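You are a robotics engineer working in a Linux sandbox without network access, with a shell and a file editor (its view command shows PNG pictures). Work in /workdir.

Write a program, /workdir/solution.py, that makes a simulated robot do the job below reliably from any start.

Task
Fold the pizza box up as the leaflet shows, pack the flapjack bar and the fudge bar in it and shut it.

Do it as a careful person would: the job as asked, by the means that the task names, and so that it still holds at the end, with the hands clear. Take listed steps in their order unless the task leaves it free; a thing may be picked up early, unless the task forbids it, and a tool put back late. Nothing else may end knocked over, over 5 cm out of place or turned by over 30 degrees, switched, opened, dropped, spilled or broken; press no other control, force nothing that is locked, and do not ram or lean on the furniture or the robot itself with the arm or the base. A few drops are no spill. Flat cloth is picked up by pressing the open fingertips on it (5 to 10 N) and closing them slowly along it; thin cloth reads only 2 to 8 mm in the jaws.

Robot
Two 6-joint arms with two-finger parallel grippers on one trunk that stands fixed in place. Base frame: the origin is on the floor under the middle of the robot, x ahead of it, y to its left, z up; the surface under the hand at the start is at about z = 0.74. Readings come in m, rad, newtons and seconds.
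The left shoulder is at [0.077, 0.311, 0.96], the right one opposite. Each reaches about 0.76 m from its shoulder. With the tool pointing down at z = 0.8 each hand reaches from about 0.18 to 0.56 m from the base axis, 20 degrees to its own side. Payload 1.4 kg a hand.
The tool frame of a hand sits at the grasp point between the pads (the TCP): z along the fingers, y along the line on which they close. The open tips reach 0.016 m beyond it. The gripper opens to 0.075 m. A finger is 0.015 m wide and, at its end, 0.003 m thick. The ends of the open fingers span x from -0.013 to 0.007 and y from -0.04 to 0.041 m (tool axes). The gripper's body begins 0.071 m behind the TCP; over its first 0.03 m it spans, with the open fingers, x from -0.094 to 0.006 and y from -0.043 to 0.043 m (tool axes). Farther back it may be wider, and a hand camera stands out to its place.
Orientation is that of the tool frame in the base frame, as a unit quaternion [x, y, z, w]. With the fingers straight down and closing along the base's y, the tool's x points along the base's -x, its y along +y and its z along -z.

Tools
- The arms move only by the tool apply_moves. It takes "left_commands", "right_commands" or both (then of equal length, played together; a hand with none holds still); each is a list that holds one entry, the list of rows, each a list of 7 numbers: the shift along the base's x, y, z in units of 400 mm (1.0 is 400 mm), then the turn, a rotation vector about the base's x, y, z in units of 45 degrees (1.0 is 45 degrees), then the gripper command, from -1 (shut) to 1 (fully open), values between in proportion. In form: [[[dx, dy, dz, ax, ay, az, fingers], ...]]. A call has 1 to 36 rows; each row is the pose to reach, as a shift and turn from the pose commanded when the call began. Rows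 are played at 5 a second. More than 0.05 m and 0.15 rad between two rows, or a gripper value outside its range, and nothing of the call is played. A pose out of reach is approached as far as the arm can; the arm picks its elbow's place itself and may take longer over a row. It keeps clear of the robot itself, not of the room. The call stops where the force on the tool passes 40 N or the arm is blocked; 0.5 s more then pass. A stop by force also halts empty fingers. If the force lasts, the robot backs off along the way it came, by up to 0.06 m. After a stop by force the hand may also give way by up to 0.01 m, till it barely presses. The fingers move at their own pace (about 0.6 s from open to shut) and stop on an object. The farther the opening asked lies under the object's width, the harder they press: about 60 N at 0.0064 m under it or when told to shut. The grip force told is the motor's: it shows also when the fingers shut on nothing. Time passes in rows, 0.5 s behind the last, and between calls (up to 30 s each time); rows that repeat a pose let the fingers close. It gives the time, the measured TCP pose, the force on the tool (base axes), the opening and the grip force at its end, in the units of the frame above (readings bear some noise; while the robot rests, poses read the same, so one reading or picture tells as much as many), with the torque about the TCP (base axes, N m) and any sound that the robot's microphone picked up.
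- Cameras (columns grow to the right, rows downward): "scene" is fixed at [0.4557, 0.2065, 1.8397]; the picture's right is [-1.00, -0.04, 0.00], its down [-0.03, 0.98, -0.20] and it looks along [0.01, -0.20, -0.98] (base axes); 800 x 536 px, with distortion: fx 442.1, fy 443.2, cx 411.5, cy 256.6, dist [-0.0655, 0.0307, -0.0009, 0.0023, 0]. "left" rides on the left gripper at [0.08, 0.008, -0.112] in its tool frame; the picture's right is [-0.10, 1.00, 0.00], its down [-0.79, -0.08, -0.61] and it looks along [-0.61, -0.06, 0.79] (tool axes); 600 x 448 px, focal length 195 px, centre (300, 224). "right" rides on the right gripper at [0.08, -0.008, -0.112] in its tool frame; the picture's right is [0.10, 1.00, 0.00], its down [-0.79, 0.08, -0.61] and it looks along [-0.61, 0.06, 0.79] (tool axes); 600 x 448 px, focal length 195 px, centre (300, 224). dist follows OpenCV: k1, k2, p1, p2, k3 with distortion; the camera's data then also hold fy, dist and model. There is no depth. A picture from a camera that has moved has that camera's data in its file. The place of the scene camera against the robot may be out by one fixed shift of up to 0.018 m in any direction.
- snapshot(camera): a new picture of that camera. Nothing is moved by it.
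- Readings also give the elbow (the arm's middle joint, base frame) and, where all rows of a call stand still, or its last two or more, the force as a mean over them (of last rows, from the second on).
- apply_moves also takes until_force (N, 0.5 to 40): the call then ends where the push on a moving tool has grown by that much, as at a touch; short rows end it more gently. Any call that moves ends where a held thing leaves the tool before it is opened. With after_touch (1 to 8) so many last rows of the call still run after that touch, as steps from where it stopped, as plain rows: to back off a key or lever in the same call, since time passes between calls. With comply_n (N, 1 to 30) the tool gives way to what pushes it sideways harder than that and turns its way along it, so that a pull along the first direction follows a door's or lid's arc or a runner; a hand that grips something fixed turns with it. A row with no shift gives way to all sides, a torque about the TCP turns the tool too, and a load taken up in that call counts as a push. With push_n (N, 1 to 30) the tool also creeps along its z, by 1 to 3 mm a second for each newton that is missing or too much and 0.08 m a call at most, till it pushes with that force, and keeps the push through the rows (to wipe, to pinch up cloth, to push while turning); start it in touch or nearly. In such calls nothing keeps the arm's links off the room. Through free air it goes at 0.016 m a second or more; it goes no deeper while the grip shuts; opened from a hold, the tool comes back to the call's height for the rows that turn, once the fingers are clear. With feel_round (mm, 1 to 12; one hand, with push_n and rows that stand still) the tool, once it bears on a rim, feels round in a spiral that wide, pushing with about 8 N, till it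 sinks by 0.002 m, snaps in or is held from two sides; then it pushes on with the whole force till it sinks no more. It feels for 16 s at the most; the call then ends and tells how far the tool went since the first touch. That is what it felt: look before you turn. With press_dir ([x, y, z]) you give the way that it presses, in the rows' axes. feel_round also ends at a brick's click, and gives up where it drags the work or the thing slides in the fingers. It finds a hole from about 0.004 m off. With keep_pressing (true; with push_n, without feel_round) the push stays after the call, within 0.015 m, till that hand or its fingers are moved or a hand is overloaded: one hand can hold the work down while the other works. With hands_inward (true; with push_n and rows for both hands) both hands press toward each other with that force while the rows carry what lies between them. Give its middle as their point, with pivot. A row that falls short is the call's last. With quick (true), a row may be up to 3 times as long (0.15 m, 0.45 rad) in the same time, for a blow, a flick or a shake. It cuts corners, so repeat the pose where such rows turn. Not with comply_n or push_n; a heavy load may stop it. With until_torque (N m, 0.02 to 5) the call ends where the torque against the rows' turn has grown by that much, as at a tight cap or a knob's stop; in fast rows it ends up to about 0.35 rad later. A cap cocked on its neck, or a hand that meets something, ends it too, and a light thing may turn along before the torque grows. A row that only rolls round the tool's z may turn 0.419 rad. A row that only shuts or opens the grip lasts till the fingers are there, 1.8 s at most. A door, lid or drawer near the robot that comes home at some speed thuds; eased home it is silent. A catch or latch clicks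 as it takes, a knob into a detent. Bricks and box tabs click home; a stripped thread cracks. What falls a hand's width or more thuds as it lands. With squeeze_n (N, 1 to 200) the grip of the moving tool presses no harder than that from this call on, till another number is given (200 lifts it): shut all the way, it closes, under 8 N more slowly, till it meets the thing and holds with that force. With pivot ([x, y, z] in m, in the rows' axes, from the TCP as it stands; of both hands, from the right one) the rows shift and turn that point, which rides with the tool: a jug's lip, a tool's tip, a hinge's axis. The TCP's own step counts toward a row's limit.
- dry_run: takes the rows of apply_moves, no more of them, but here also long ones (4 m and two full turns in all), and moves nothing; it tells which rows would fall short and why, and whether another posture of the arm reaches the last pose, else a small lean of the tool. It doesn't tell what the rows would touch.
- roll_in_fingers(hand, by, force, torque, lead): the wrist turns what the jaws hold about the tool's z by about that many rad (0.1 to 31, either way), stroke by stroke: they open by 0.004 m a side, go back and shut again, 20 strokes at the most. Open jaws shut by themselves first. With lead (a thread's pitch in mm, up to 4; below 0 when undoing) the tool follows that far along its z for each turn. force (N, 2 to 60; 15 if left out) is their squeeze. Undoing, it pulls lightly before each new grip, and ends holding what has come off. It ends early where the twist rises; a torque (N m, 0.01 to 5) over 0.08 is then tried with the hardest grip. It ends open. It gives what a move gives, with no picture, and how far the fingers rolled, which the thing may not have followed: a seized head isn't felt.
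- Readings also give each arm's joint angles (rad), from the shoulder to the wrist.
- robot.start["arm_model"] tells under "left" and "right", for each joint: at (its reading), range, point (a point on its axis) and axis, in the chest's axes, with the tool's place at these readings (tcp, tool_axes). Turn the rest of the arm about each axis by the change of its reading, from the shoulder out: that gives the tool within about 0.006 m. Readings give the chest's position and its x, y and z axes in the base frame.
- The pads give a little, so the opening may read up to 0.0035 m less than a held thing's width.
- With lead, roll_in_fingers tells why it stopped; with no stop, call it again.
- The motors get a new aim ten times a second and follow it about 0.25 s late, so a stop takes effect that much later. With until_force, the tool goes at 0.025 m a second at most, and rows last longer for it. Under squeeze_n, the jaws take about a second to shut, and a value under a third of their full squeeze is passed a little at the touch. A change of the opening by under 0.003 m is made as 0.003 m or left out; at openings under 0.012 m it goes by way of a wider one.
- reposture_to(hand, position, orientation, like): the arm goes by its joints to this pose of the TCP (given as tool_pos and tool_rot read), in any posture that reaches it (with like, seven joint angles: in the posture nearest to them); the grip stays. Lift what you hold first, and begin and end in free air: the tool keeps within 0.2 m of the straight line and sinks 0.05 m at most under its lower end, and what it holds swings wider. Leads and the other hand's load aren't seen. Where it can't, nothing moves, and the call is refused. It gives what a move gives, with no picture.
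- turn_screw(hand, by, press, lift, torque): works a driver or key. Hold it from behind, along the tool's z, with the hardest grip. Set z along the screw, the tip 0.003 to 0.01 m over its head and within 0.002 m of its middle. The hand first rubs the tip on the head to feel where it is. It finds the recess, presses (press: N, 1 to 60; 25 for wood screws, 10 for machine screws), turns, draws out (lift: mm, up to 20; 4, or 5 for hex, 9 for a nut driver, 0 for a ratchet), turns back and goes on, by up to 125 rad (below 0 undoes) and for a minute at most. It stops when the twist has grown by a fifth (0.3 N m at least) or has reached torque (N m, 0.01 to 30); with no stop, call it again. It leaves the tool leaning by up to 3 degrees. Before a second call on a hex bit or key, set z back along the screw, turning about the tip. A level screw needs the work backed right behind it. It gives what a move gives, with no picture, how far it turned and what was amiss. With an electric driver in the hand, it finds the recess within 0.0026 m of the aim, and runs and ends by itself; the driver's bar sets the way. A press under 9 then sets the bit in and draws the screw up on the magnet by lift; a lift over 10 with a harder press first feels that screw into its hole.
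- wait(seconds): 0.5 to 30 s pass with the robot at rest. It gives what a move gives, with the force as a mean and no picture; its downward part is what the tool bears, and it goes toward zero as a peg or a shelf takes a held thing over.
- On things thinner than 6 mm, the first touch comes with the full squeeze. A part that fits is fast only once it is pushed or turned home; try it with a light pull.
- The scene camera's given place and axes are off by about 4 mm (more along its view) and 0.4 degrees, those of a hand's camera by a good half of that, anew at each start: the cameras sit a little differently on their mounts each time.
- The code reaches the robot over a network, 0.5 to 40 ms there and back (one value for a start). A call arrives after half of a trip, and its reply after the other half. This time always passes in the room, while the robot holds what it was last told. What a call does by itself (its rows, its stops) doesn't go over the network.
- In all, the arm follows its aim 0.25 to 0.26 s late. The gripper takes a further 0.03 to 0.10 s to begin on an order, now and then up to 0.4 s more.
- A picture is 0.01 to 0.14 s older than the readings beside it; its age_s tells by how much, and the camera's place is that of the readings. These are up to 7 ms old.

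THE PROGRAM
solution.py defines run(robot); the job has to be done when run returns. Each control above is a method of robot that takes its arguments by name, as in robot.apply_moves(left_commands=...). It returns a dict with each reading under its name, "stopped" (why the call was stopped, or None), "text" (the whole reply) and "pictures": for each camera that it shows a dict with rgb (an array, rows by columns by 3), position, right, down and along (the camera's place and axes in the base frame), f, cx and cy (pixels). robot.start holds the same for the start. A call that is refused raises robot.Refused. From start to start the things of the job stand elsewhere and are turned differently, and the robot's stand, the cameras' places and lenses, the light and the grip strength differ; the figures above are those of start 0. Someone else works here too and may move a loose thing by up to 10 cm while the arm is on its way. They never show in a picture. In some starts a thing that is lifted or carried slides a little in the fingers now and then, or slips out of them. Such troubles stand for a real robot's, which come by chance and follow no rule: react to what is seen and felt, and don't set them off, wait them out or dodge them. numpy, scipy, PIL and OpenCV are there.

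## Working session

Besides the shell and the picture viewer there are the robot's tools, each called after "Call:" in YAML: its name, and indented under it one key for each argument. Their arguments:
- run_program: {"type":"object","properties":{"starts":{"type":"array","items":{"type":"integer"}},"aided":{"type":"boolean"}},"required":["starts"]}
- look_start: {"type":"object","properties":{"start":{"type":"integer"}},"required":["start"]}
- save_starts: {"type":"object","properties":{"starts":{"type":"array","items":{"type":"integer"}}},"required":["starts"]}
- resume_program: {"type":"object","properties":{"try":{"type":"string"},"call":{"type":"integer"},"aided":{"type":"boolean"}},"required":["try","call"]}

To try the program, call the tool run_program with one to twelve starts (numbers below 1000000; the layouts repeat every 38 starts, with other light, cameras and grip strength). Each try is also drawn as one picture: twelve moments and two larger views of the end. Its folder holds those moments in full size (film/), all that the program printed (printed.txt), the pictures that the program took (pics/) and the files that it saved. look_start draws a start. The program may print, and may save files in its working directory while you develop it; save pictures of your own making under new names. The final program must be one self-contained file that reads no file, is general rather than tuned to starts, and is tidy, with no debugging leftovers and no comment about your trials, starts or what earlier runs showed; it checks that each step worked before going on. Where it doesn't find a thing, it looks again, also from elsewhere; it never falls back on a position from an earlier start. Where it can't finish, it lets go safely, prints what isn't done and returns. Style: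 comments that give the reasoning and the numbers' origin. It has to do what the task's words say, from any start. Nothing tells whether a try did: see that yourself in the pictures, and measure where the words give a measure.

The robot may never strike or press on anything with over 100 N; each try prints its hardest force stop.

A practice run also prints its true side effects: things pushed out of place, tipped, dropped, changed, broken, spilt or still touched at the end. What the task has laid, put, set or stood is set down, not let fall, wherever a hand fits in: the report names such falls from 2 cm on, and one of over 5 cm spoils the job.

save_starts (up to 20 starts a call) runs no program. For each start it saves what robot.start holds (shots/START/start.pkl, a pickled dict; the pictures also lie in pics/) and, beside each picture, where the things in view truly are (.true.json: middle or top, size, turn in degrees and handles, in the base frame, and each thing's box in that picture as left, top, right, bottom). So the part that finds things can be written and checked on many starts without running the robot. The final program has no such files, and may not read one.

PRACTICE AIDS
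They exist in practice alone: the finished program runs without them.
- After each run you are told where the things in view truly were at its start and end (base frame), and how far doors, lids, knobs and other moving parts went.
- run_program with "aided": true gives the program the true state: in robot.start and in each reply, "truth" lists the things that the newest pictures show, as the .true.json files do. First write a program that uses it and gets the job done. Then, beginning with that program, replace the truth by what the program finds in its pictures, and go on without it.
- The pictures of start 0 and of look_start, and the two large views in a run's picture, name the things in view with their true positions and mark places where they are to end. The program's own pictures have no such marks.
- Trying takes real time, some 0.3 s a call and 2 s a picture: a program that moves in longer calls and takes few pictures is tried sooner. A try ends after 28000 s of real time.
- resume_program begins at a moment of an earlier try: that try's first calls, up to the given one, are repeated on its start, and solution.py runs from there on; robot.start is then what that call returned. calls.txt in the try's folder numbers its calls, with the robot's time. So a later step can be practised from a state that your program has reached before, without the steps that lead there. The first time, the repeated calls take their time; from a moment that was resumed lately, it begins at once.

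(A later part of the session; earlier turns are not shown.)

```bash
cd /workdir && cat src/i_bars.py src/d_est.py src/d_room.py src/g_place.py
```

```text
# ---------------------------------------------------------------- the bars
def bar_pose(place,floor,h,sign,along,pitch,slant,w,up=0):
    """The jaws across a bar that lies at (x, y, heading), the lower fingertip 3 mm above what it lies on."""
    a=heading(place[2]); y=cross(Z,a)*sign; R=rot(a,slant)@rot(y,pitch)@np.array([cross(y,-Z),y,-Z]).T
    low=(SHUT[:,:3]@R[2]+SHUT[:,4]*BAR[1]/2*R[2,1]-SHUT[:,3]).min(); at=np.array([-2.,0,9])
    return Pt([*(place[:2]+a[:2]*along),floor+3-low+at@R[2]+up],R,w,at)
def in_box(st,place):
    """A place in the room as seen in the box's frame."""
    return np.array([*((np.array([*place[:2],0])-st.c)@st.R)[:2],place[2]-place_of(st)[2]])
def in_room(st,spot): return np.array([*(st.c+st.R@[*spot[:2],0])[:2],spot[2]+place_of(st)[2]])
def bar_rim(place,wider=0):
    """Points round a bar's outline at the table's height."""
    corners=np.array(rectangle(BAR[0],BAR[1]+2*wider)[0]); P=np.linspace(corners,np.roll(corners,1,0),5).reshape(-1,2)
    return np.c_[P,0*P[:,0]]@rot(Z,place[2]).T+[*place[:2],TABLE]
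def to_walls(spot):
    """The least distance from a bar in the box to a wall; the rolled front takes 10 mm off the floor."""
    P=bar_rim(spot); return min(82-P[:,0].max(),87+P[:,0].min(),85-abs(P[:,1]).max())
def free_slots(b):
    """Places for a bar, side by side with the other one, with 12 mm between them for a finger. 34 mm off the middle leaves as much room to the wall."""
    def free(spot): return all(beyond(bar_rim(spot,12),block([*p[:2],TABLE],p[2],BAR/2)).min()>0 for p in b.packed.values())
    slots=([(*arc(off,a)-[2,0],a+90) for off in(34,39,44)] for a in(0,90,180,270))
    return [spot for row in slots for spot in list(filter(free,row))[:1]]
def plan_bar(b,st,name,draws=100):
    card=Card(st); lies=np.array(b.room.bars[name],float); slots=free_slots(b); floor=TABLE+THICK
    def score(h,slot,flip,*how):
        goal=in_room(st,slot)+[0,0,flip]; m=np.inf
        for pt,touch in((bar_pose(lies,TABLE,h,*how,OPEN),('base','lid','back')),(bar_pose(goal,floor,h,*how,60),('base',)),(bar_pose(goal,floor,h,*how,60,up=75),()),(bar_pose(lies,TABLE,h,*how,OPEN,up=40),())):
            m=min(m,b.spare(h,pt,card,touch,bar=name))
            if m<-15: break
        return min(m,8)-0.04*abs(how[2])-0.3*abs(how[3])-0.15*abs(how[1])
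    return max((search(score,[h],slots,[0,180],[1,-1],(-25,25),(-60,60),(-12,12),draws=2*draws) for h in HANDS),key=lambda f:f[0])
def note_bar(b,name,place):
    """Book a bar as packed if it lies well inside the box and leaves room for the other one."""
    spot=in_box(b.est.box(),place); b.room.bars.pop(name,None); b.packed[name]=spot
    if not b.locked or to_walls(spot)<5 or len(b.packed)<2 and not free_slots(b): del b.packed[name]; b.room.bars[name]=place
def seek_bar(b,name):
    """Look for a bar with the scene camera, then with a hand's camera where it was last."""
    for g in HANDS: make_way(b,g)
    def views():
        yield from scene_views(b)
        for place in filter(np.any,[b.room.bars.get(name,0),place_of(b.est.box())]):
            h=min(HANDS,key=lambda h:abs(shoulder(h)[1]-place[1])); go_to_view(b,h,np.array([*place[:2],TABLE])); yield b.look(h); make_way(b,h)
    for vw in views():
        score,*place=find_bar(vw,name); log('seek',name,'%.2f'%score,I(place),tbar(name))
        if score>0.42: return note_bar(b,name,place)
    raise Stuck('the %s bar was not found'%name)
def draw_poses(place,h,along,bearing,far,low,*lean):
    """Shut fingers 5 mm behind a bar's far side, their tips `low` above the table, and the same after a pull of `far` mm. `along` counts toward the shoulder."""
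    p=np.array([*place[:2],TABLE]); a,n=(v*np.sign(v@(p-shoulder(h))) for v in(heading(place[2]),heading(place[2]+90))); R=leaning(h,p,*lean)
    L=(SHUT[:,:3]-TIP)@R.T; r=SHUT[:,3]; z=low-(L[:,2]-r).min(); behind=(r-L@n)[z+L[:,2]-r<BAR[2]].max()+BAR[1]/2+5
    return [Pt(p-a*along+n*behind+Z*z-rot(Z,bearing)@n*d,R,0) for d in(0,far)]
def plan_draw(b,st,name,draws=100):
    """A bar pulled a little toward its near end swings into line with the arm, which suits the grasp."""
    card=Card(st); lies=np.array(b.room.bars[name],float); rim=(rim_points(st)@st.R.T+st.c)*[1,1,0]+Z*TABLE; middle=np.array([*lies[:2],TABLE])
    def score(h,along,bearing,far,low,*lean):
        start,end=draw_poses(lies,h,along,bearing,far,low,*lean); m=min(b.spare(h,pt,card,(),bar=name) for pt in(start,end,start.but(Z*30)))
        if m>-15: m=min(m,*(b.spare(h,start.but((end.tcp-start.tcp)*t),card,(),bar=name) for t in(0.25,0.5,0.75)))
        if m<-15: return m
        P=middle+np.outer([0.25,0.5,0.75],end.tcp-start.tcp); free=min(cdist(P,rim).min(),beyond(P,b.room.solids(name)).min(),b.room.on_table(P).min())-62
        return min(m,6)+0.3*min(free,0)-0.08*np.linalg.norm((P[-1]-shoulder(h))[:2])-0.2*abs(along-7)-0.06*abs(bearing)-0.5*low+48
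    return max((search(score,[h],(-10,35),(-30,30),(60,140),(0,8),(15,62),(-35,35),(-112,112),draws=3*draws) for h in HANDS),key=lambda f:f[0])
def draw_bar(b,name):
    """Hook a bar that is too far off for any grasp, and pull it nearer."""
    value,(h,*how)=plan_draw(b,b.est.box(),name); log('draw %.0f'%value,h,I(how)); make_way(b,OTHER[h]); let_go(b,h)
    b.travel(h,draw_poses(b.room.bars[name],h,*how)[0].but(Z*45))
    if sight_bar(b,h,name): b.room.bars[name]+=drag(b,h,*draw_poses(b.room.bars[name],h,*how),1.5,24)*[0.7,0.7,0]; b.outcomes=({},); seek_bar(b,name)
def sight_bar(b,h,name):
    """Measure the bar's place from the hand above it; a faint match will do where the bar was expected. False if it has been moved, so that the plan no longer holds."""
    score,*place=find_bar(b.look(h),name); lies=np.array(b.room.bars[name],float); log('bar %.2f'%score,I(place),I(lies),tbar(name))
    change=way(lies,place); change[2]=(change[2]+90)%180-90; off=np.linalg.norm(change*[1,1,2])
    if score<(0.28 if off<25 else 0.42): seek_bar(b,name); return False
    b.room.bars[name]=lies+change
    return off<30
def carry_bar(b,name,h,how,goal,floor,height):
    """Take a bar across its width with 5 N, which leaves no dent, carry it at this height and set it down at goal(). If the way is barred, it is put back."""
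    make_way(b,OTHER[h]); let_go(b,h); lies=np.array(b.room.bars[name],float)
    def pick(w,**k): return bar_pose(lies,TABLE,h,*how,w,**k)
    def put(w,**k): return bar_pose(goal(),floor,h,*how,w,**k)
    def held(): return abs(b.width(h)-BAR[1])<7
    def carry(*pts,step=14): return b.go(h,*(pt.but(grip=30) for pt in pts),step=step) and held()
    b.travel(h,pick(OPEN,up=60))
    if not sight_bar(b,h,name): return
    lies=b.room.bars[name]
    shift=follow(b,h,[pick(OPEN,up=25)],step=14); follow(b,h,[pick(OPEN)],shift*0.8,step=10); rep(b,h,'down')
    b.go(h,pick(54),step=5); b.go(h,*[pick(48).but(grip=30)]*6,squeeze_n=5); rep(b,h,'grip'); del b.room.bars[name]
    try:
        over=put(48,up=height)
        if held() and carry(pick(48,up=height)) and carry(*(b.route(h,over)[1] if floor>TABLE else [over]),step=22):
            if floor>TABLE: observe(b,h)
            carry(*(put(48,up=min(z,height)) for z in(75,12,-3,-3)),step=10); rep(b,h,'set')
    except Stuck as why: log('carry:',why)
    if held() and b.here(h).point(b.aim[h].at)[2]>TABLE+30:
        b.outcomes=({},); carry(b.aim[h].but(Z*max(TABLE+10+height-b.aim[h].point()[2],0)),pick(48,up=height),pick(48,up=-3),pick(48,up=-3)); rep(b,h,'back')
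    b.go(h,*[b.aim[h].but(w=max(b.width(h),60))]*2,step=12,squeeze_n=200,again=1,carry_on=True)
    b.go(h,b.aim[h].but(Z*max(TABLE+(95 if floor>TABLE else 70)-b.aim[h].point()[2],0)),step=12,again=1,carry_on=True); b.room.bars[name]=lies
    vw=b.look(h); b.est.see(vw); score,*place=find_bar(b.est.view(h,vw.pic,vw.tool),name); log('bar %.2f'%score,I(way(goal(),place)),tbar(name))
    if score>0.42: note_bar(b,name,place)
    else: seek_bar(b,name)
def bar_reach(b,name,place,h,how,card,*ups): return min(b.spare(h,bar_pose(place,TABLE,h,*how,OPEN,up),card,('base','lid','back'),bar=name) for up in ups)
def grasps(b,name,card,end):
    """The best grasp of a bar where it lies, no further than `end` off its middle, for each hand and either way round: (clearance, hand, grasp)."""
    lies=np.array(b.room.bars[name],float)
    for h in HANDS:
        for sign in(1,-1):
            def score(*how): return min(bar_reach(b,name,lies,h,how,card,0,40),7)-0.3*abs(how[3])-2*abs(how[1])/end
            how=search(score,[sign],(-end,end),(-62,62),(-10,10),draws=120)[1]; yield bar_reach(b,name,lies,h,how,card,0,40),h,how
def plan_move(b,name,worth,height,later):
    """The place on the table that `worth` likes best, with 25 mm beside the bar for the fingers and within reach when the card stands as in `later`: (least clearance, hand, place, grasp).
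    A bar that only slides may be taken near its end."""
    card=Card(b.est.box()); lies=np.array(b.room.bars[name],float); others=b.room.solids(name); found=[(-np.inf,-np.inf,None,None,None)]
    def free(P): return min(beyond(P,others).min(),card.gaps(P).min())
    def clearance(h,goal,how):
        m=min(free(bar_rim(goal,25))-4,b.room.on_table(bar_rim(goal)).min()-10)
        if not height: m=min(m,*(free(bar_rim(lies+(goal-lies)*t)) for t in(0.25,0.5,0.75)))
        for place,state,ups in((goal,later,(0,40)),(lies,card,(0,40)),((lies+goal)/2,card,(height,))):
            if m>-15: m=min(m,bar_reach(b,name,place,h,how,state,*ups))
        return m
    for room,h,(sign,along,pitch,slant) in grasps(b,name,card,20 if height else 44):
        def move(far,az,turned,pitch): return np.array([*(shoulder(h)+far*heading(az))[:2],lies[2]+turned]),(sign,along,pitch,slant)
        def score(*x): goal,how=move(*x); return min(clearance(h,goal,how),7)+worth(h,goal)-0.02*abs(how[2])-0.01*np.linalg.norm(goal-lies)
        if room<-4: continue
        value,x=search(score,(380,690),(-35,20) if h=='left' else (-20,35),(-90,90),(pitch-4,pitch+4) if room<12 else (max(pitch-45,-60),min(pitch+45,60)),draws=600); goal,how=move(*x)
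        found.append((value-0.3*abs(slant),clearance(h,goal,how),h,goal,how))
    return max(found,key=lambda f:f[0])[1:]
def in_the_way(place):
    """How far a bar reaches into the two circles that the tray and the lid sweep at the places that suit the arms best."""
    return max(0,*(r-np.linalg.norm(bar_rim(place)[:,:2]-c,axis=1).min() for c,r in(((440,-30),250),((330,-300),220))))
def clear_bar(b,name):
    """While the blank is flat, see that a bar lies out of the way of the folding, and where a hand can take it past the folded box. It is set on a bare part of the table, and carried just high enough to pass over the other one."""
    for g in HANDS: make_way(b,g)
    lies=b.room.bars[name]; own=block([*lies[:2],TABLE],lies[2],BAR/2+20); later=Card(State([440,-20,TABLE],rot(Z,88),{**ROLLED,'back':22,'flap':60,**dict.fromkeys(EARS+WINGS,90)})); reach=max(room for room,_,_ in grasps(b,name,later,20))
    if reach>2 and in_the_way(lies)<35: return b.cleared.add(name)
    vw=b.look('scene'); bare=colours(vw)['table']
    def worth(h,place):
        P=np.r_[bar_rim(place,25),bar_rim(place,-10)]; share=np.maximum(lookup(vw,bare,P),beyond(P,own)[:,0]<=0).mean()
        return 30*min(share-0.9,0)-0.15*in_the_way(place)-0.06*max(np.linalg.norm((shoulder(h)-[*place[:2],0])[:2])-600,0)
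    room,h,goal,how=plan_move(b,name,worth,26,later); log('clear %.0f'%room,h,I(lies),'%.0f/%.0f'%(in_the_way(lies),reach),*(h and (I(goal),'%.0f'%in_the_way(goal),I(how)) or()))
    if room>-1 and worth(h,goal)+min(room,3)>min(reach,3)-0.15*in_the_way(lies)+2: carry_bar(b,name,h,how,lambda:goal,TABLE,26)
    elif reach<-1 and room<=-1: fetch_bar(b,name)
    else: b.cleared.add(name)
def fetch_bar(b,name):
    """Bring a bar that is too far off for a grasp at its middle nearer to a shoulder, and into line with the arm."""
    def worth(h,place):
        arm=np.array([*place[:2],960])-shoulder(h); return -0.08*max(np.linalg.norm(arm),540)-4*abs(heading(place[2]+90)@unit(arm))
    room,h,goal,how=plan_move(b,name,worth,0,Card(b.est.box())); log('tow %.0f'%room,*(h and (h,I(goal),I(how)) or()))
    if room>-2 and worth(h,goal)>worth(h,b.room.bars[name])+2: carry_bar(b,name,h,how,lambda:goal,TABLE,1)
    else: draw_bar(b,name)
def pack_bar(b,name):
    plan=plan_bar(b,b.est.box(),name); log(fmt(plan))
    if plan[0]<0.5 and b.tries['pack the '+name]<4: return fetch_bar(b,name)
    h,slot,flip,*how=plan[1]; carry_bar(b,name,h,how,lambda:in_room(b.est.box(),slot)+[0,0,flip],TABLE+THICK,100)
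ARM={'left':NB,'right':NB+28}; SCENE=NB+56
def arm_pose(h,q,e):
    p0,R0,pts,ax=forward(h,q); qq=q+e[:6]; qq[1:5]+=e[18:22]*weight_torque(pts,ax,R0)
    p,R,_,_=forward(h,qq); Rb=turn(e[15:18])
    return Rb@(p-pts[0])+pts[0]+e[12:15]+e[22:25]-p0,turn(e[25:28])@Rb@R@R0.T
LOCAL=np.array([0.9]*3+[0.004]*3)
class Belief:
    def __init__(s,start):
        arm=np.r_[[0.004,0.008,0.008,0.05,0.04,0.04],[2]*3,[0.005]*3,[25,25,6],[0.008,0.012,0.003],[0.002,0.002,0.007,0.009],LOCAL]
        s.x=np.zeros(SCENE+6); s.x[2]=TABLE
        s.P=np.diag(np.r_[[30,30,0.2,0.001,0.001,0.1],[0.002]*len(HINGES),arm,arm,[10,10,10,0.007,0.007,0.007]]**2)
        s.free=np.ones(len(HINGES),bool); s.hue={c:25. for c in('left','right','scene')}
        for h in HANDS:
            o=ARM[h]; s.x[o+18:o+22]=[0.002,0.001,0.013,0.02]; s.x[o+16]=-0.012; s.x[o+1]=-0.008
            q=np.delete(start[h+'_joint angles'],2)
            s.update(lambda x:arm_pose(h,q,x[o:o+28])[0],range(o,o+28),np.zeros(3),[4,4,4])
    def jac(s,f,cols):
        y=f(s.x); H=np.zeros((len(y),len(s.x)))
        for i in cols:
            x=s.x.copy(); x[i]+=1e-4; H[:,i]=(f(x)-y)/1e-4
        return y,H
    def update(s,f,cols,value,sd):
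        y,H=s.jac(f,cols); S=H@s.P@H.T+np.diag(np.square(sd)); K=s.P@H.T@np.linalg.inv(S)
        s.x=s.x+K@(value-y); s.P=s.P-K@S@K.T
    def box(s): return box_from(s.x)
    def loosen(s,place=0,yaw=0,creases=0):
        """Allow for a slide of the box and for a change in the creases that have been folded."""
        i=np.r_[0,1,5,6:NB]; s.P[i,i]+=np.r_[place,place,np.radians(yaw),np.radians(creases)*s.free*(abs(s.x[6:NB])>0.05)]**2
    def locate(s,place,sd):
        for i,value,spread in((0,place[0],sd),(1,place[1],sd),(5,np.radians(place[2]),sd/150)): s.put(i,value,spread)
    def doubt(s,name): i=6+HINGES.index(name); return np.degrees(np.sqrt(s.P[i,i]))
    def put(s,i,value,sd): s.x[i]=value; s.P[i,:]=0; s.P[:,i]=0; s.P[i,i]=sd*sd
    def expect(s,name,deg,sd): s.put(6+HINGES.index(name),np.radians(deg),np.radians(sd))
    def fix(s,angles):
        for name,deg in angles.items(): s.expect(name,deg,0.7); s.free[HINGES.index(name)]=False
    def moved(s,h,amount):
        i=np.arange(ARM[h]+22,ARM[h]+28); k=np.exp(-amount)
        s.x[i]*=k; s.P[i,:]*=k; s.P[:,i]*=k; s.P[i,i]+=(1-k*k)*LOCAL**2
    def true(s,h,p,R,x=None):
        x=s.x if x is None else x
        dp,dR=arm_pose(h,inverse(h,p,R),x[ARM[h]:ARM[h]+28]); return p+dp,dR@R
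    def joints(s,h,p,R,rounds=3):
        q=inverse(h,p,R)
        for _ in range(rounds):
            dp,dR=arm_pose(h,q,s.x[ARM[h]:ARM[h]+28]); q=inverse(h,p-dp,dR.T@R)
        return q
    def camera(s,name,pic,tool,x):
        p,R=cam_of(pic); p=p*1000
        if name=='scene': return p+x[SCENE:SCENE+3],turn(x[SCENE+3:])@R
        tp,tR=s.true(name,*tool,x); o=ARM[name]; M=tR@turn(x[o+9:o+12])@tool[1].T
        return tp+tR@x[o+6:o+9]+M@(p-tool[0]),M@R
    def view(s,name,pic,tool):
        vw=View(pic,s.hue[name]); vw.name,vw.tool=name,tool; vw.p,vw.R=s.camera(name,pic,tool,s.x); return vw
    def see(s,vw,ranges=(20,14,9,6,4,3),tries=5):
        """Take in a picture. True: it fits. False: it shows that the box is not as believed. None: too little of the box shows."""
        name=vw.name; p0,R0=s.camera(name,vw.pic,vw.tool,s.x); pivot=p0 if name=='scene' else s.true(name,*vw.tool)[0]
        def f(x):
            p,R=s.camera(name,vw.pic,vw.tool,x); D=R@R0.T
            return np.r_[x[:NB],p+D@(pivot-p0)-pivot,(D[2,1]-D[1,2])/2,(D[0,2]-D[2,0])/2,(D[1,0]-D[0,1])/2]
        y0,H=s.jac(f,range(SCENE,SCENE+6) if name=='scene' else range(ARM[name],ARM[name]+28)); H[:NB,:NB]=np.eye(NB)
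        C=H@s.P@H.T+np.diag(np.r_[np.zeros(NB),[0.2]*3,[0.0007]*3]**2)+np.eye(NB+6)*1e-12
        unsure=[i for i in range(6,NB) if C[i,i]>np.radians(3.5)**2]; spread={}
        def refine(y):
            y,Cp=fit(vw,y0,C,p0,R0,pivot,ranges[-2:],y)
            for i in unsure: y[i],spread[i]=scan(vw,y,i,y0[i],np.sqrt(C[i,i]))
            return fit(vw,y0,C,p0,R0,pivot,ranges[-3:],y) if unsure else (y,Cp)
        y,Cp=refine(fit(vw,y0,C,p0,R0,pivot,ranges[:-2])[0])
        if vw.share<0.72:
            first=best=(vw.score,y); L=np.linalg.cholesky(C); dice=np.random.default_rng(0)
            for _ in range(tries):
                start=y0+L@dice.normal(size=len(y0)); start[6:NB]=first[1][6:NB]; y,_=fit(vw,y0,C,p0,R0,pivot,ranges,start)
                if vw.score>best[0]: best=(vw.score,y)
                if vw.share>0.75: break
            y,Cp=fit(vw,y0,C,p0,R0,pivot,ranges[-2:],best[1]) if best is first else refine(best[1])
        if vw.count<14 or vw.share<0.52: return False if vw.miss>16 else None
        K=s.P@H.T@np.linalg.inv(C); s.x=s.x+K@(y-y0); P=s.P-K@(C-Cp)@K.T; s.P=(P+P.T)/2
        for i in unsure:
            if spread[i]>np.radians(3.5): s.put(i,s.x[i],spread[i])
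        return True
# ---------------------------------------------------------------- what the arms must keep clear of
def _hand_balls():
    balls=[]
    for z,x0,x1,r in((14,-4,3,2),(7,-7,2,2.7),(-1,-11,1,3.7),(-10,-18,0,5),(-20,-27,-1,6),(-31,-44,-2,7.5),(-43,-72,-4,9),(-57,-84,-6,12)):
        for x in np.linspace(x0,x1,int((x1-x0)/(1.5*r+3))+2): balls+=[(x,s*r,z,r,s) for s in(1,-1)]
    balls+=[(x,s*19,-55,8,s) for x in(-89,-1) for s in(1,-1)]+[(x,y,-74,15,0) for x in(-80,-57,-33,-10) for y in(-28,0,28)]
    balls+=[(-44,0,z,29,0) for z in(-105,-128,-150)]+[(x,0,-124,8,0) for x in(0,18,36,54)]+[(80,0,-118,20,0)]
    return np.array(balls,float)
BALLS=_hand_balls()
# link (upper arm, forearm, wrist), offset across it, offset along it from its far joint, radius
LINKS=np.array([(0,-10,-198,45),(0,-10,-132,45),(0,-10,-66,45),(0,-12,5,62),(1,-58,-240,55),(1,-47,-190,40),(1,-35,-145,33),(1,-24,-100,33),(1,-12,-55,37),(1,0,-3,48),
                (2,-4,-54,46),(2,-8,0,31),(2,-44,7,28),(2,-70,-19,32),(2,-72,9,31)])
LINK_R=LINKS[:,3]
RADII=np.r_[BALLS[:,3],LINK_R]
FINGER=np.r_[BALLS[:,4],LINK_R*0]
DEPTH=np.r_[16-BALLS[:,2],LINK_R*0+300]
BIG=(RADII>=7.5)|(DEPTH<3)
def arm_balls(h,q,w):
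    p,R,pts,ax=forward(h,q); c=BALLS[:,:3].copy(); c[:,1]+=BALLS[:,4]*w/2
    along=np.diff(pts[1:5],axis=0)/[[UPPER],[FORE],[WRIST]]; x,y,_=ax[1]; across=along@[[0,0,-y],[0,0,x],[y,-x,0]]; k=LINKS[:,0]
    return np.vstack([p+c@R.T,pts[2+k]+across[k]*LINKS[:,1:2]+along[k]*LINKS[:,2:3]])
def obstacle(*arms):
    """The larger balls of an arm in one or more postures, as rows of x, y, z and radius."""
    return np.vstack([np.c_[P,RADII][BIG] for P in arms])
def apart(P,other): return float(((cdist(P[BIG],other[:,:3])-other[:,3]).min(1)-RADII[BIG]).min())
def block(centre,yaw,half):
    """The six faces of an upright block, as rows of outward normal and offset."""
    N=np.r_[rot(Z,yaw).T,-rot(Z,yaw).T]; return np.c_[N,-N@centre-np.r_[half,half]]
def beyond(P,faces):
    """Distance of points from solids given by their faces (one column for each solid); negative within."""
    e=(P@faces[...,:3].reshape(-1,3).T+faces[...,3].ravel()).reshape(*P.shape[:-1],-1,6)
    return np.sqrt((np.maximum(e,0)**2).sum(-1))+np.minimum(e.max(-1),0)
CHEST=block([0,0,829],0,[162,390,29])
def _edges():
    out=np.zeros((len(POLY),8,3)); out[:,:,2]=-1e3
    for i,P in enumerate(POLY):
        E=np.roll(P,-1,0)-P; n=np.c_[E[:,1],-E[:,0]]/np.linalg.norm(E,axis=1)[:,None]; out[i,:len(P)]=np.c_[n,-(n*P).sum(1)]
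    return out
EDGES=_edges()
class Card:
    """The box in one state, ready for distance checks."""
    def __init__(s,state):
        F=state.frames(); s.R=np.array([F[n][0] for n in NAMES]); s.t=np.array([F[n][1] for n in NAMES])
    def gaps(s,P):
        L=(P[None]-s.t[:,None])@s.R
        out=np.maximum((L[...,:2]@EDGES[:,:,:2].transpose(0,2,1)+EDGES[:,None,:,2]).max(2),0)
        return np.hypot(out,L[...,2])-THICK/2
SOFT=FINGER!=0
CARD_MARGIN=RADII+np.where(DEPTH>200,14,np.where(SOFT,3,8))
class Room:
    """The table's near edge (heading of its inward normal, distance), the leaflet and the bars (x, y, heading)."""
    def __init__(s,edge,leaflet,bars):
        s.edge,s.leaflet,s.bars=edge,leaflet,bars; s.cache={}; s.keep_out=[]
    def on_table(s,P): return P@heading(s.edge[0])-s.edge[1]
    def solids(s,but=None):
        """The faces of the chest, the leaflet and the bars."""
        key=tuple(tuple(place) for n,place in s.bars.items() if n!=but)
        if key not in s.cache:
            foot=np.array([*s.leaflet[:2],TABLE]); back=heading(s.leaflet[2]); stand=block(foot+100*back,s.leaflet[2],[100,SHEET[0]/2,SHEET[2]])
            slope=unit(Z*SHEET[1]-back*SHEET[2]); stand[3]=[*slope,-slope@foot]
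            s.cache[key]=np.array([CHEST,stand]+[block([x,y,TABLE],yaw,[BAR[0]/2,BAR[1]/2,BAR[2]+THICK]) for x,y,yaw in key])
        return np.array([*s.cache[key],*s.keep_out]) if s.keep_out else s.cache[key]
    def spare(s,P,card,touch=None,bar=None):
        """The least clearance (mm) beyond what errors of pose may use up. With `touch`, the fingers may meet the table and those panels."""
        gaps=card.gaps(P)-CARD_MARGIN; table=P[:,2]-TABLE-RADII-10*~SOFT
        if touch is not None:
            for n in touch: gaps[NAMES.index(n),SOFT]=np.inf
            table[DEPTH<25]=np.inf
        solid=(beyond(P,s.solids(bar))-RADII[:,None]).min(0)
        return float(min(gaps.min(),table.min(),(solid-[14,20,6,6,6][:len(solid)]).min()))
# ---------------------------------------------------------------- moving the box about
SIDES=('side+','side-')
def wall_pose(st,name,h,sign,along,pitch,slant,w=30,up=0):
    """The jaws astride a standing wall, 17 mm down from its top."""
    a=st.ang[name]; return Jaws(st,name,h,sign,along,pitch).pose(0,arc(36,a)+[0,up],a-90+slant,w)
def handles(st): return [n for n in SIDES if st.ang[n]>50]
def plan_shift(b,st,goal,draws=100):
    """The best grip on a side wall for the way to the goal, or for as much of it as one grip can do."""
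    here=place_of(st); best=(-np.inf,)
    for part in(1,0.7,0.45,0.25):
        states=[st,placed(st,here+way(here,goal)*part)]; cards=[Card(s) for s in states]
        def score(name,*how):
            keys=[(wall_pose(s,name,*how,up=up),c,(name,)) for up in(0,45) for s,c in zip(states,cards)]
            return rate(b,how[0],keys)-0.05*abs(how[3])-0.25*abs(how[4])-0.03*abs(how[2])
        value,how=search(score,handles(st),list(HANDS),[1,-1],(-55,55),(-45,45),(-15,20),draws=2*draws)
        best=max(best,(min(value,3)+part,how,part),key=lambda f:f[0])
        if value>3: break
    return best
def drag(b,h,start,end,press,above=14):
    """Come down from `above`, and slide the fingertips along with this press. Returns how far they went."""
    shift=follow(b,h,[start.but(Z*above)],step=14); push=(0.55*unit(end.point()-start.point())-Z)*press
    down=start.but(shift*0.7,f=-Z*press); b.go(h,down,down,step=6); before=b.here(h).point(start.at); rep(b,h,'on')
    last=end.but(shift*0.7,f=push); b.go(h,down.but(f=push),last,last,step=12); moved=b.here(h).point(start.at)-before; rep(b,h,'dragged')
    b.go(h,end.but(Z*5),end.but(Z*60),step=14); return moved
def plan_slide(b,st,goal,draws=100):
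    """The flat blank is slid by the middle of its area, 65 mm behind the middle of the floor, so that it hardly turns."""
    there=placed(st,[*goal[:2],place_of(st)[2]]); cards=[Card(st),Card(there)]
    def score(h,u,v,*lean):
        keys=[(hold_pose(s,h,u,v,0,*lean,up=up),c,('base','back')) for up in(0,50) for s,c in zip((st,there),cards)]
        return rate(b,h,keys)-0.05*np.hypot(*lean[:2])-0.01*abs(lean[2])-0.1*np.hypot(u+65,v)
    return *search(score,list(HANDS),(-120,0),(-50,50),(-20,45),(-30,30),(-100,100),draws=2*draws),there
def slide_blank(b,goal):
    value,(h,u,v,*lean),there=plan_slide(b,b.est.box(),goal); log('slide',I(place_of(b.est.box())),'->',I(goal),'%.0f'%value,h,I([u,v,*lean]))
    if value<-8: raise Stuck('no hand can slide the blank')
    make_way(b,OTHER[h]); b.travel(h,hold_pose(b.est.box(),h,u,v,0,*lean,up=60)); st=observe(b,h)
    b.outcomes=({},); moved=drag(b,h,*(hold_pose(s,h,u,v,0,*lean) for s in(st,there)),9)
    b.est.locate(place_of(st)+moved*[1,1,0],12); review(b,h)
def shift_box(b,goal):
    """Slide the box to the goal by a side wall."""
    if not handles(b.est.box()): return slide_blank(b,goal)
    for _ in range(4):
        st=b.est.box()
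        if np.linalg.norm(way(place_of(st),goal)*[1,1,3])<20: return
        value,how,part=plan_shift(b,st,goal); h=how[1]; log('shift',I(place_of(st)),'->',I(goal),fmt((value,how)),how[0],part)
        if value<-8: raise Stuck('no hand can take the box by a wall')
        make_way(b,OTHER[h]); let_go(b,h); b.travel(h,wall_pose(st,*how,w=45,up=45))
        st=observe(b,h); here=place_of(st); change=way(here,goal)*part; grasp=wall_pose(st,*how); shut=grasp.but(w=0)
        b.go(h,wall_pose(st,*how,w=45,up=45),grasp,step=14,free=True); b.play({h:between(grasp,shut,4)+[shut]*3},squeeze_n=12); rep(b,h,'grasp')
        states=[placed(st,here+change*t) for t in np.linspace(0,1,int(np.linalg.norm(change*[1,1,4])/14)+2)]
        b.outcomes=({},); arrived=b.play({h:[wall_pose(s,*how,w=0,up=4) for s in states]+[wall_pose(states[-1],*how,w=0)]*2}); rep(b,h,'there')
        end=states[-1] if arrived else min(states,key=lambda s:np.linalg.norm(wall_pose(s,*how).tcp-b.here(h).tcp))
        b.go(h,wall_pose(end,*how,w=30),wall_pose(end,*how,w=45,up=45),step=12,squeeze_n=200,again=1,carry_on=True)
        b.est.locate(place_of(end),7); review(b,h)
def rim_points(st):
    """Points along all edges of the card, in the box's own frame."""
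    F=frames(st.ang); return np.array([F[NAMES[int(i)]][1]+F[NAMES[int(i)]][0][:,:2]@(u,v) for i,u,v,_,_ in SAMP[::4]])
def elbow_room(b,points,place):
    """How far (mm) the card at this place keeps from the chest, the leaflet and each bar, and from hanging too far over the table's edge."""
    P=points@rot(Z,place[2]).T+[*place[:2],TABLE]; solid=beyond(P,b.room.solids()).min(0); edge=b.room.on_table(P)
    return np.r_[solid-[10,20,10,10][:len(solid)],edge.min()+65,edge[points[:,0]>-95].min()+25]
def find_place(b,st,step,now):
    """A place to which the box can be slid and where the step has more room than `now`. The likeliest places are tried first."""
    here=place_of(st); points=rim_points(st); tight=np.minimum(elbow_room(b,points,here)-3,0); best=(now+4,None); tried=[]
    places=PLACES if handles(st) else PLACES[PLACES[:,2]==60]*[1,1,0]+here*Z
    for place in places[np.argsort(step.unease(places)+(0.01 if handles(st) else 0.1)*np.linalg.norm((places-here)*[1,1,2],axis=1))]:
        if any(np.linalg.norm((place-p)*[1,1,2.5])<38 for p in tried+[here]) or elbow_room(b,points,place).min()<0: continue
        if any((elbow_room(b,points,here+way(here,place)*t)<tight).any() for t in(0.5,0.25,0.75,0.12,0.37,0.62,0.87)): continue
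        tried.append(place); best=max(best,(step.plan(b,placed(st,place),70)[0],place),key=lambda f:f[0])
        if best[0]>=step.good+3*(len(tried)<5) and best[1] is not None or len(tried)>=16: break
    log('  places',len(tried),'best %.0f'%best[0])
    return best[1]
PLACES=np.stack(np.meshgrid(np.arange(320,581,15.),np.arange(-230,71,15.),np.arange(15,126,7.5)),-1).reshape(-1,3)
def unease(u,middle,spread):
    """Ranks places by how far the box's point `u` along its length, and its heading, are from the middle of a region where the planners find most room."""
    def rank(places):
        a=np.radians(places[:,2]); return (((places+u*np.c_[np.cos(a),np.sin(a),0*a]-middle)/spread)**2).sum(1)
    return rank
FOR_TRAY,FOR_WINGS,FOR_LID=unease(0,(415,-70,75),(45,110,40)),unease(-240,(365,-150,55),(40,70,28)),unease(0,(430,-50,90),(80,120,15))
```

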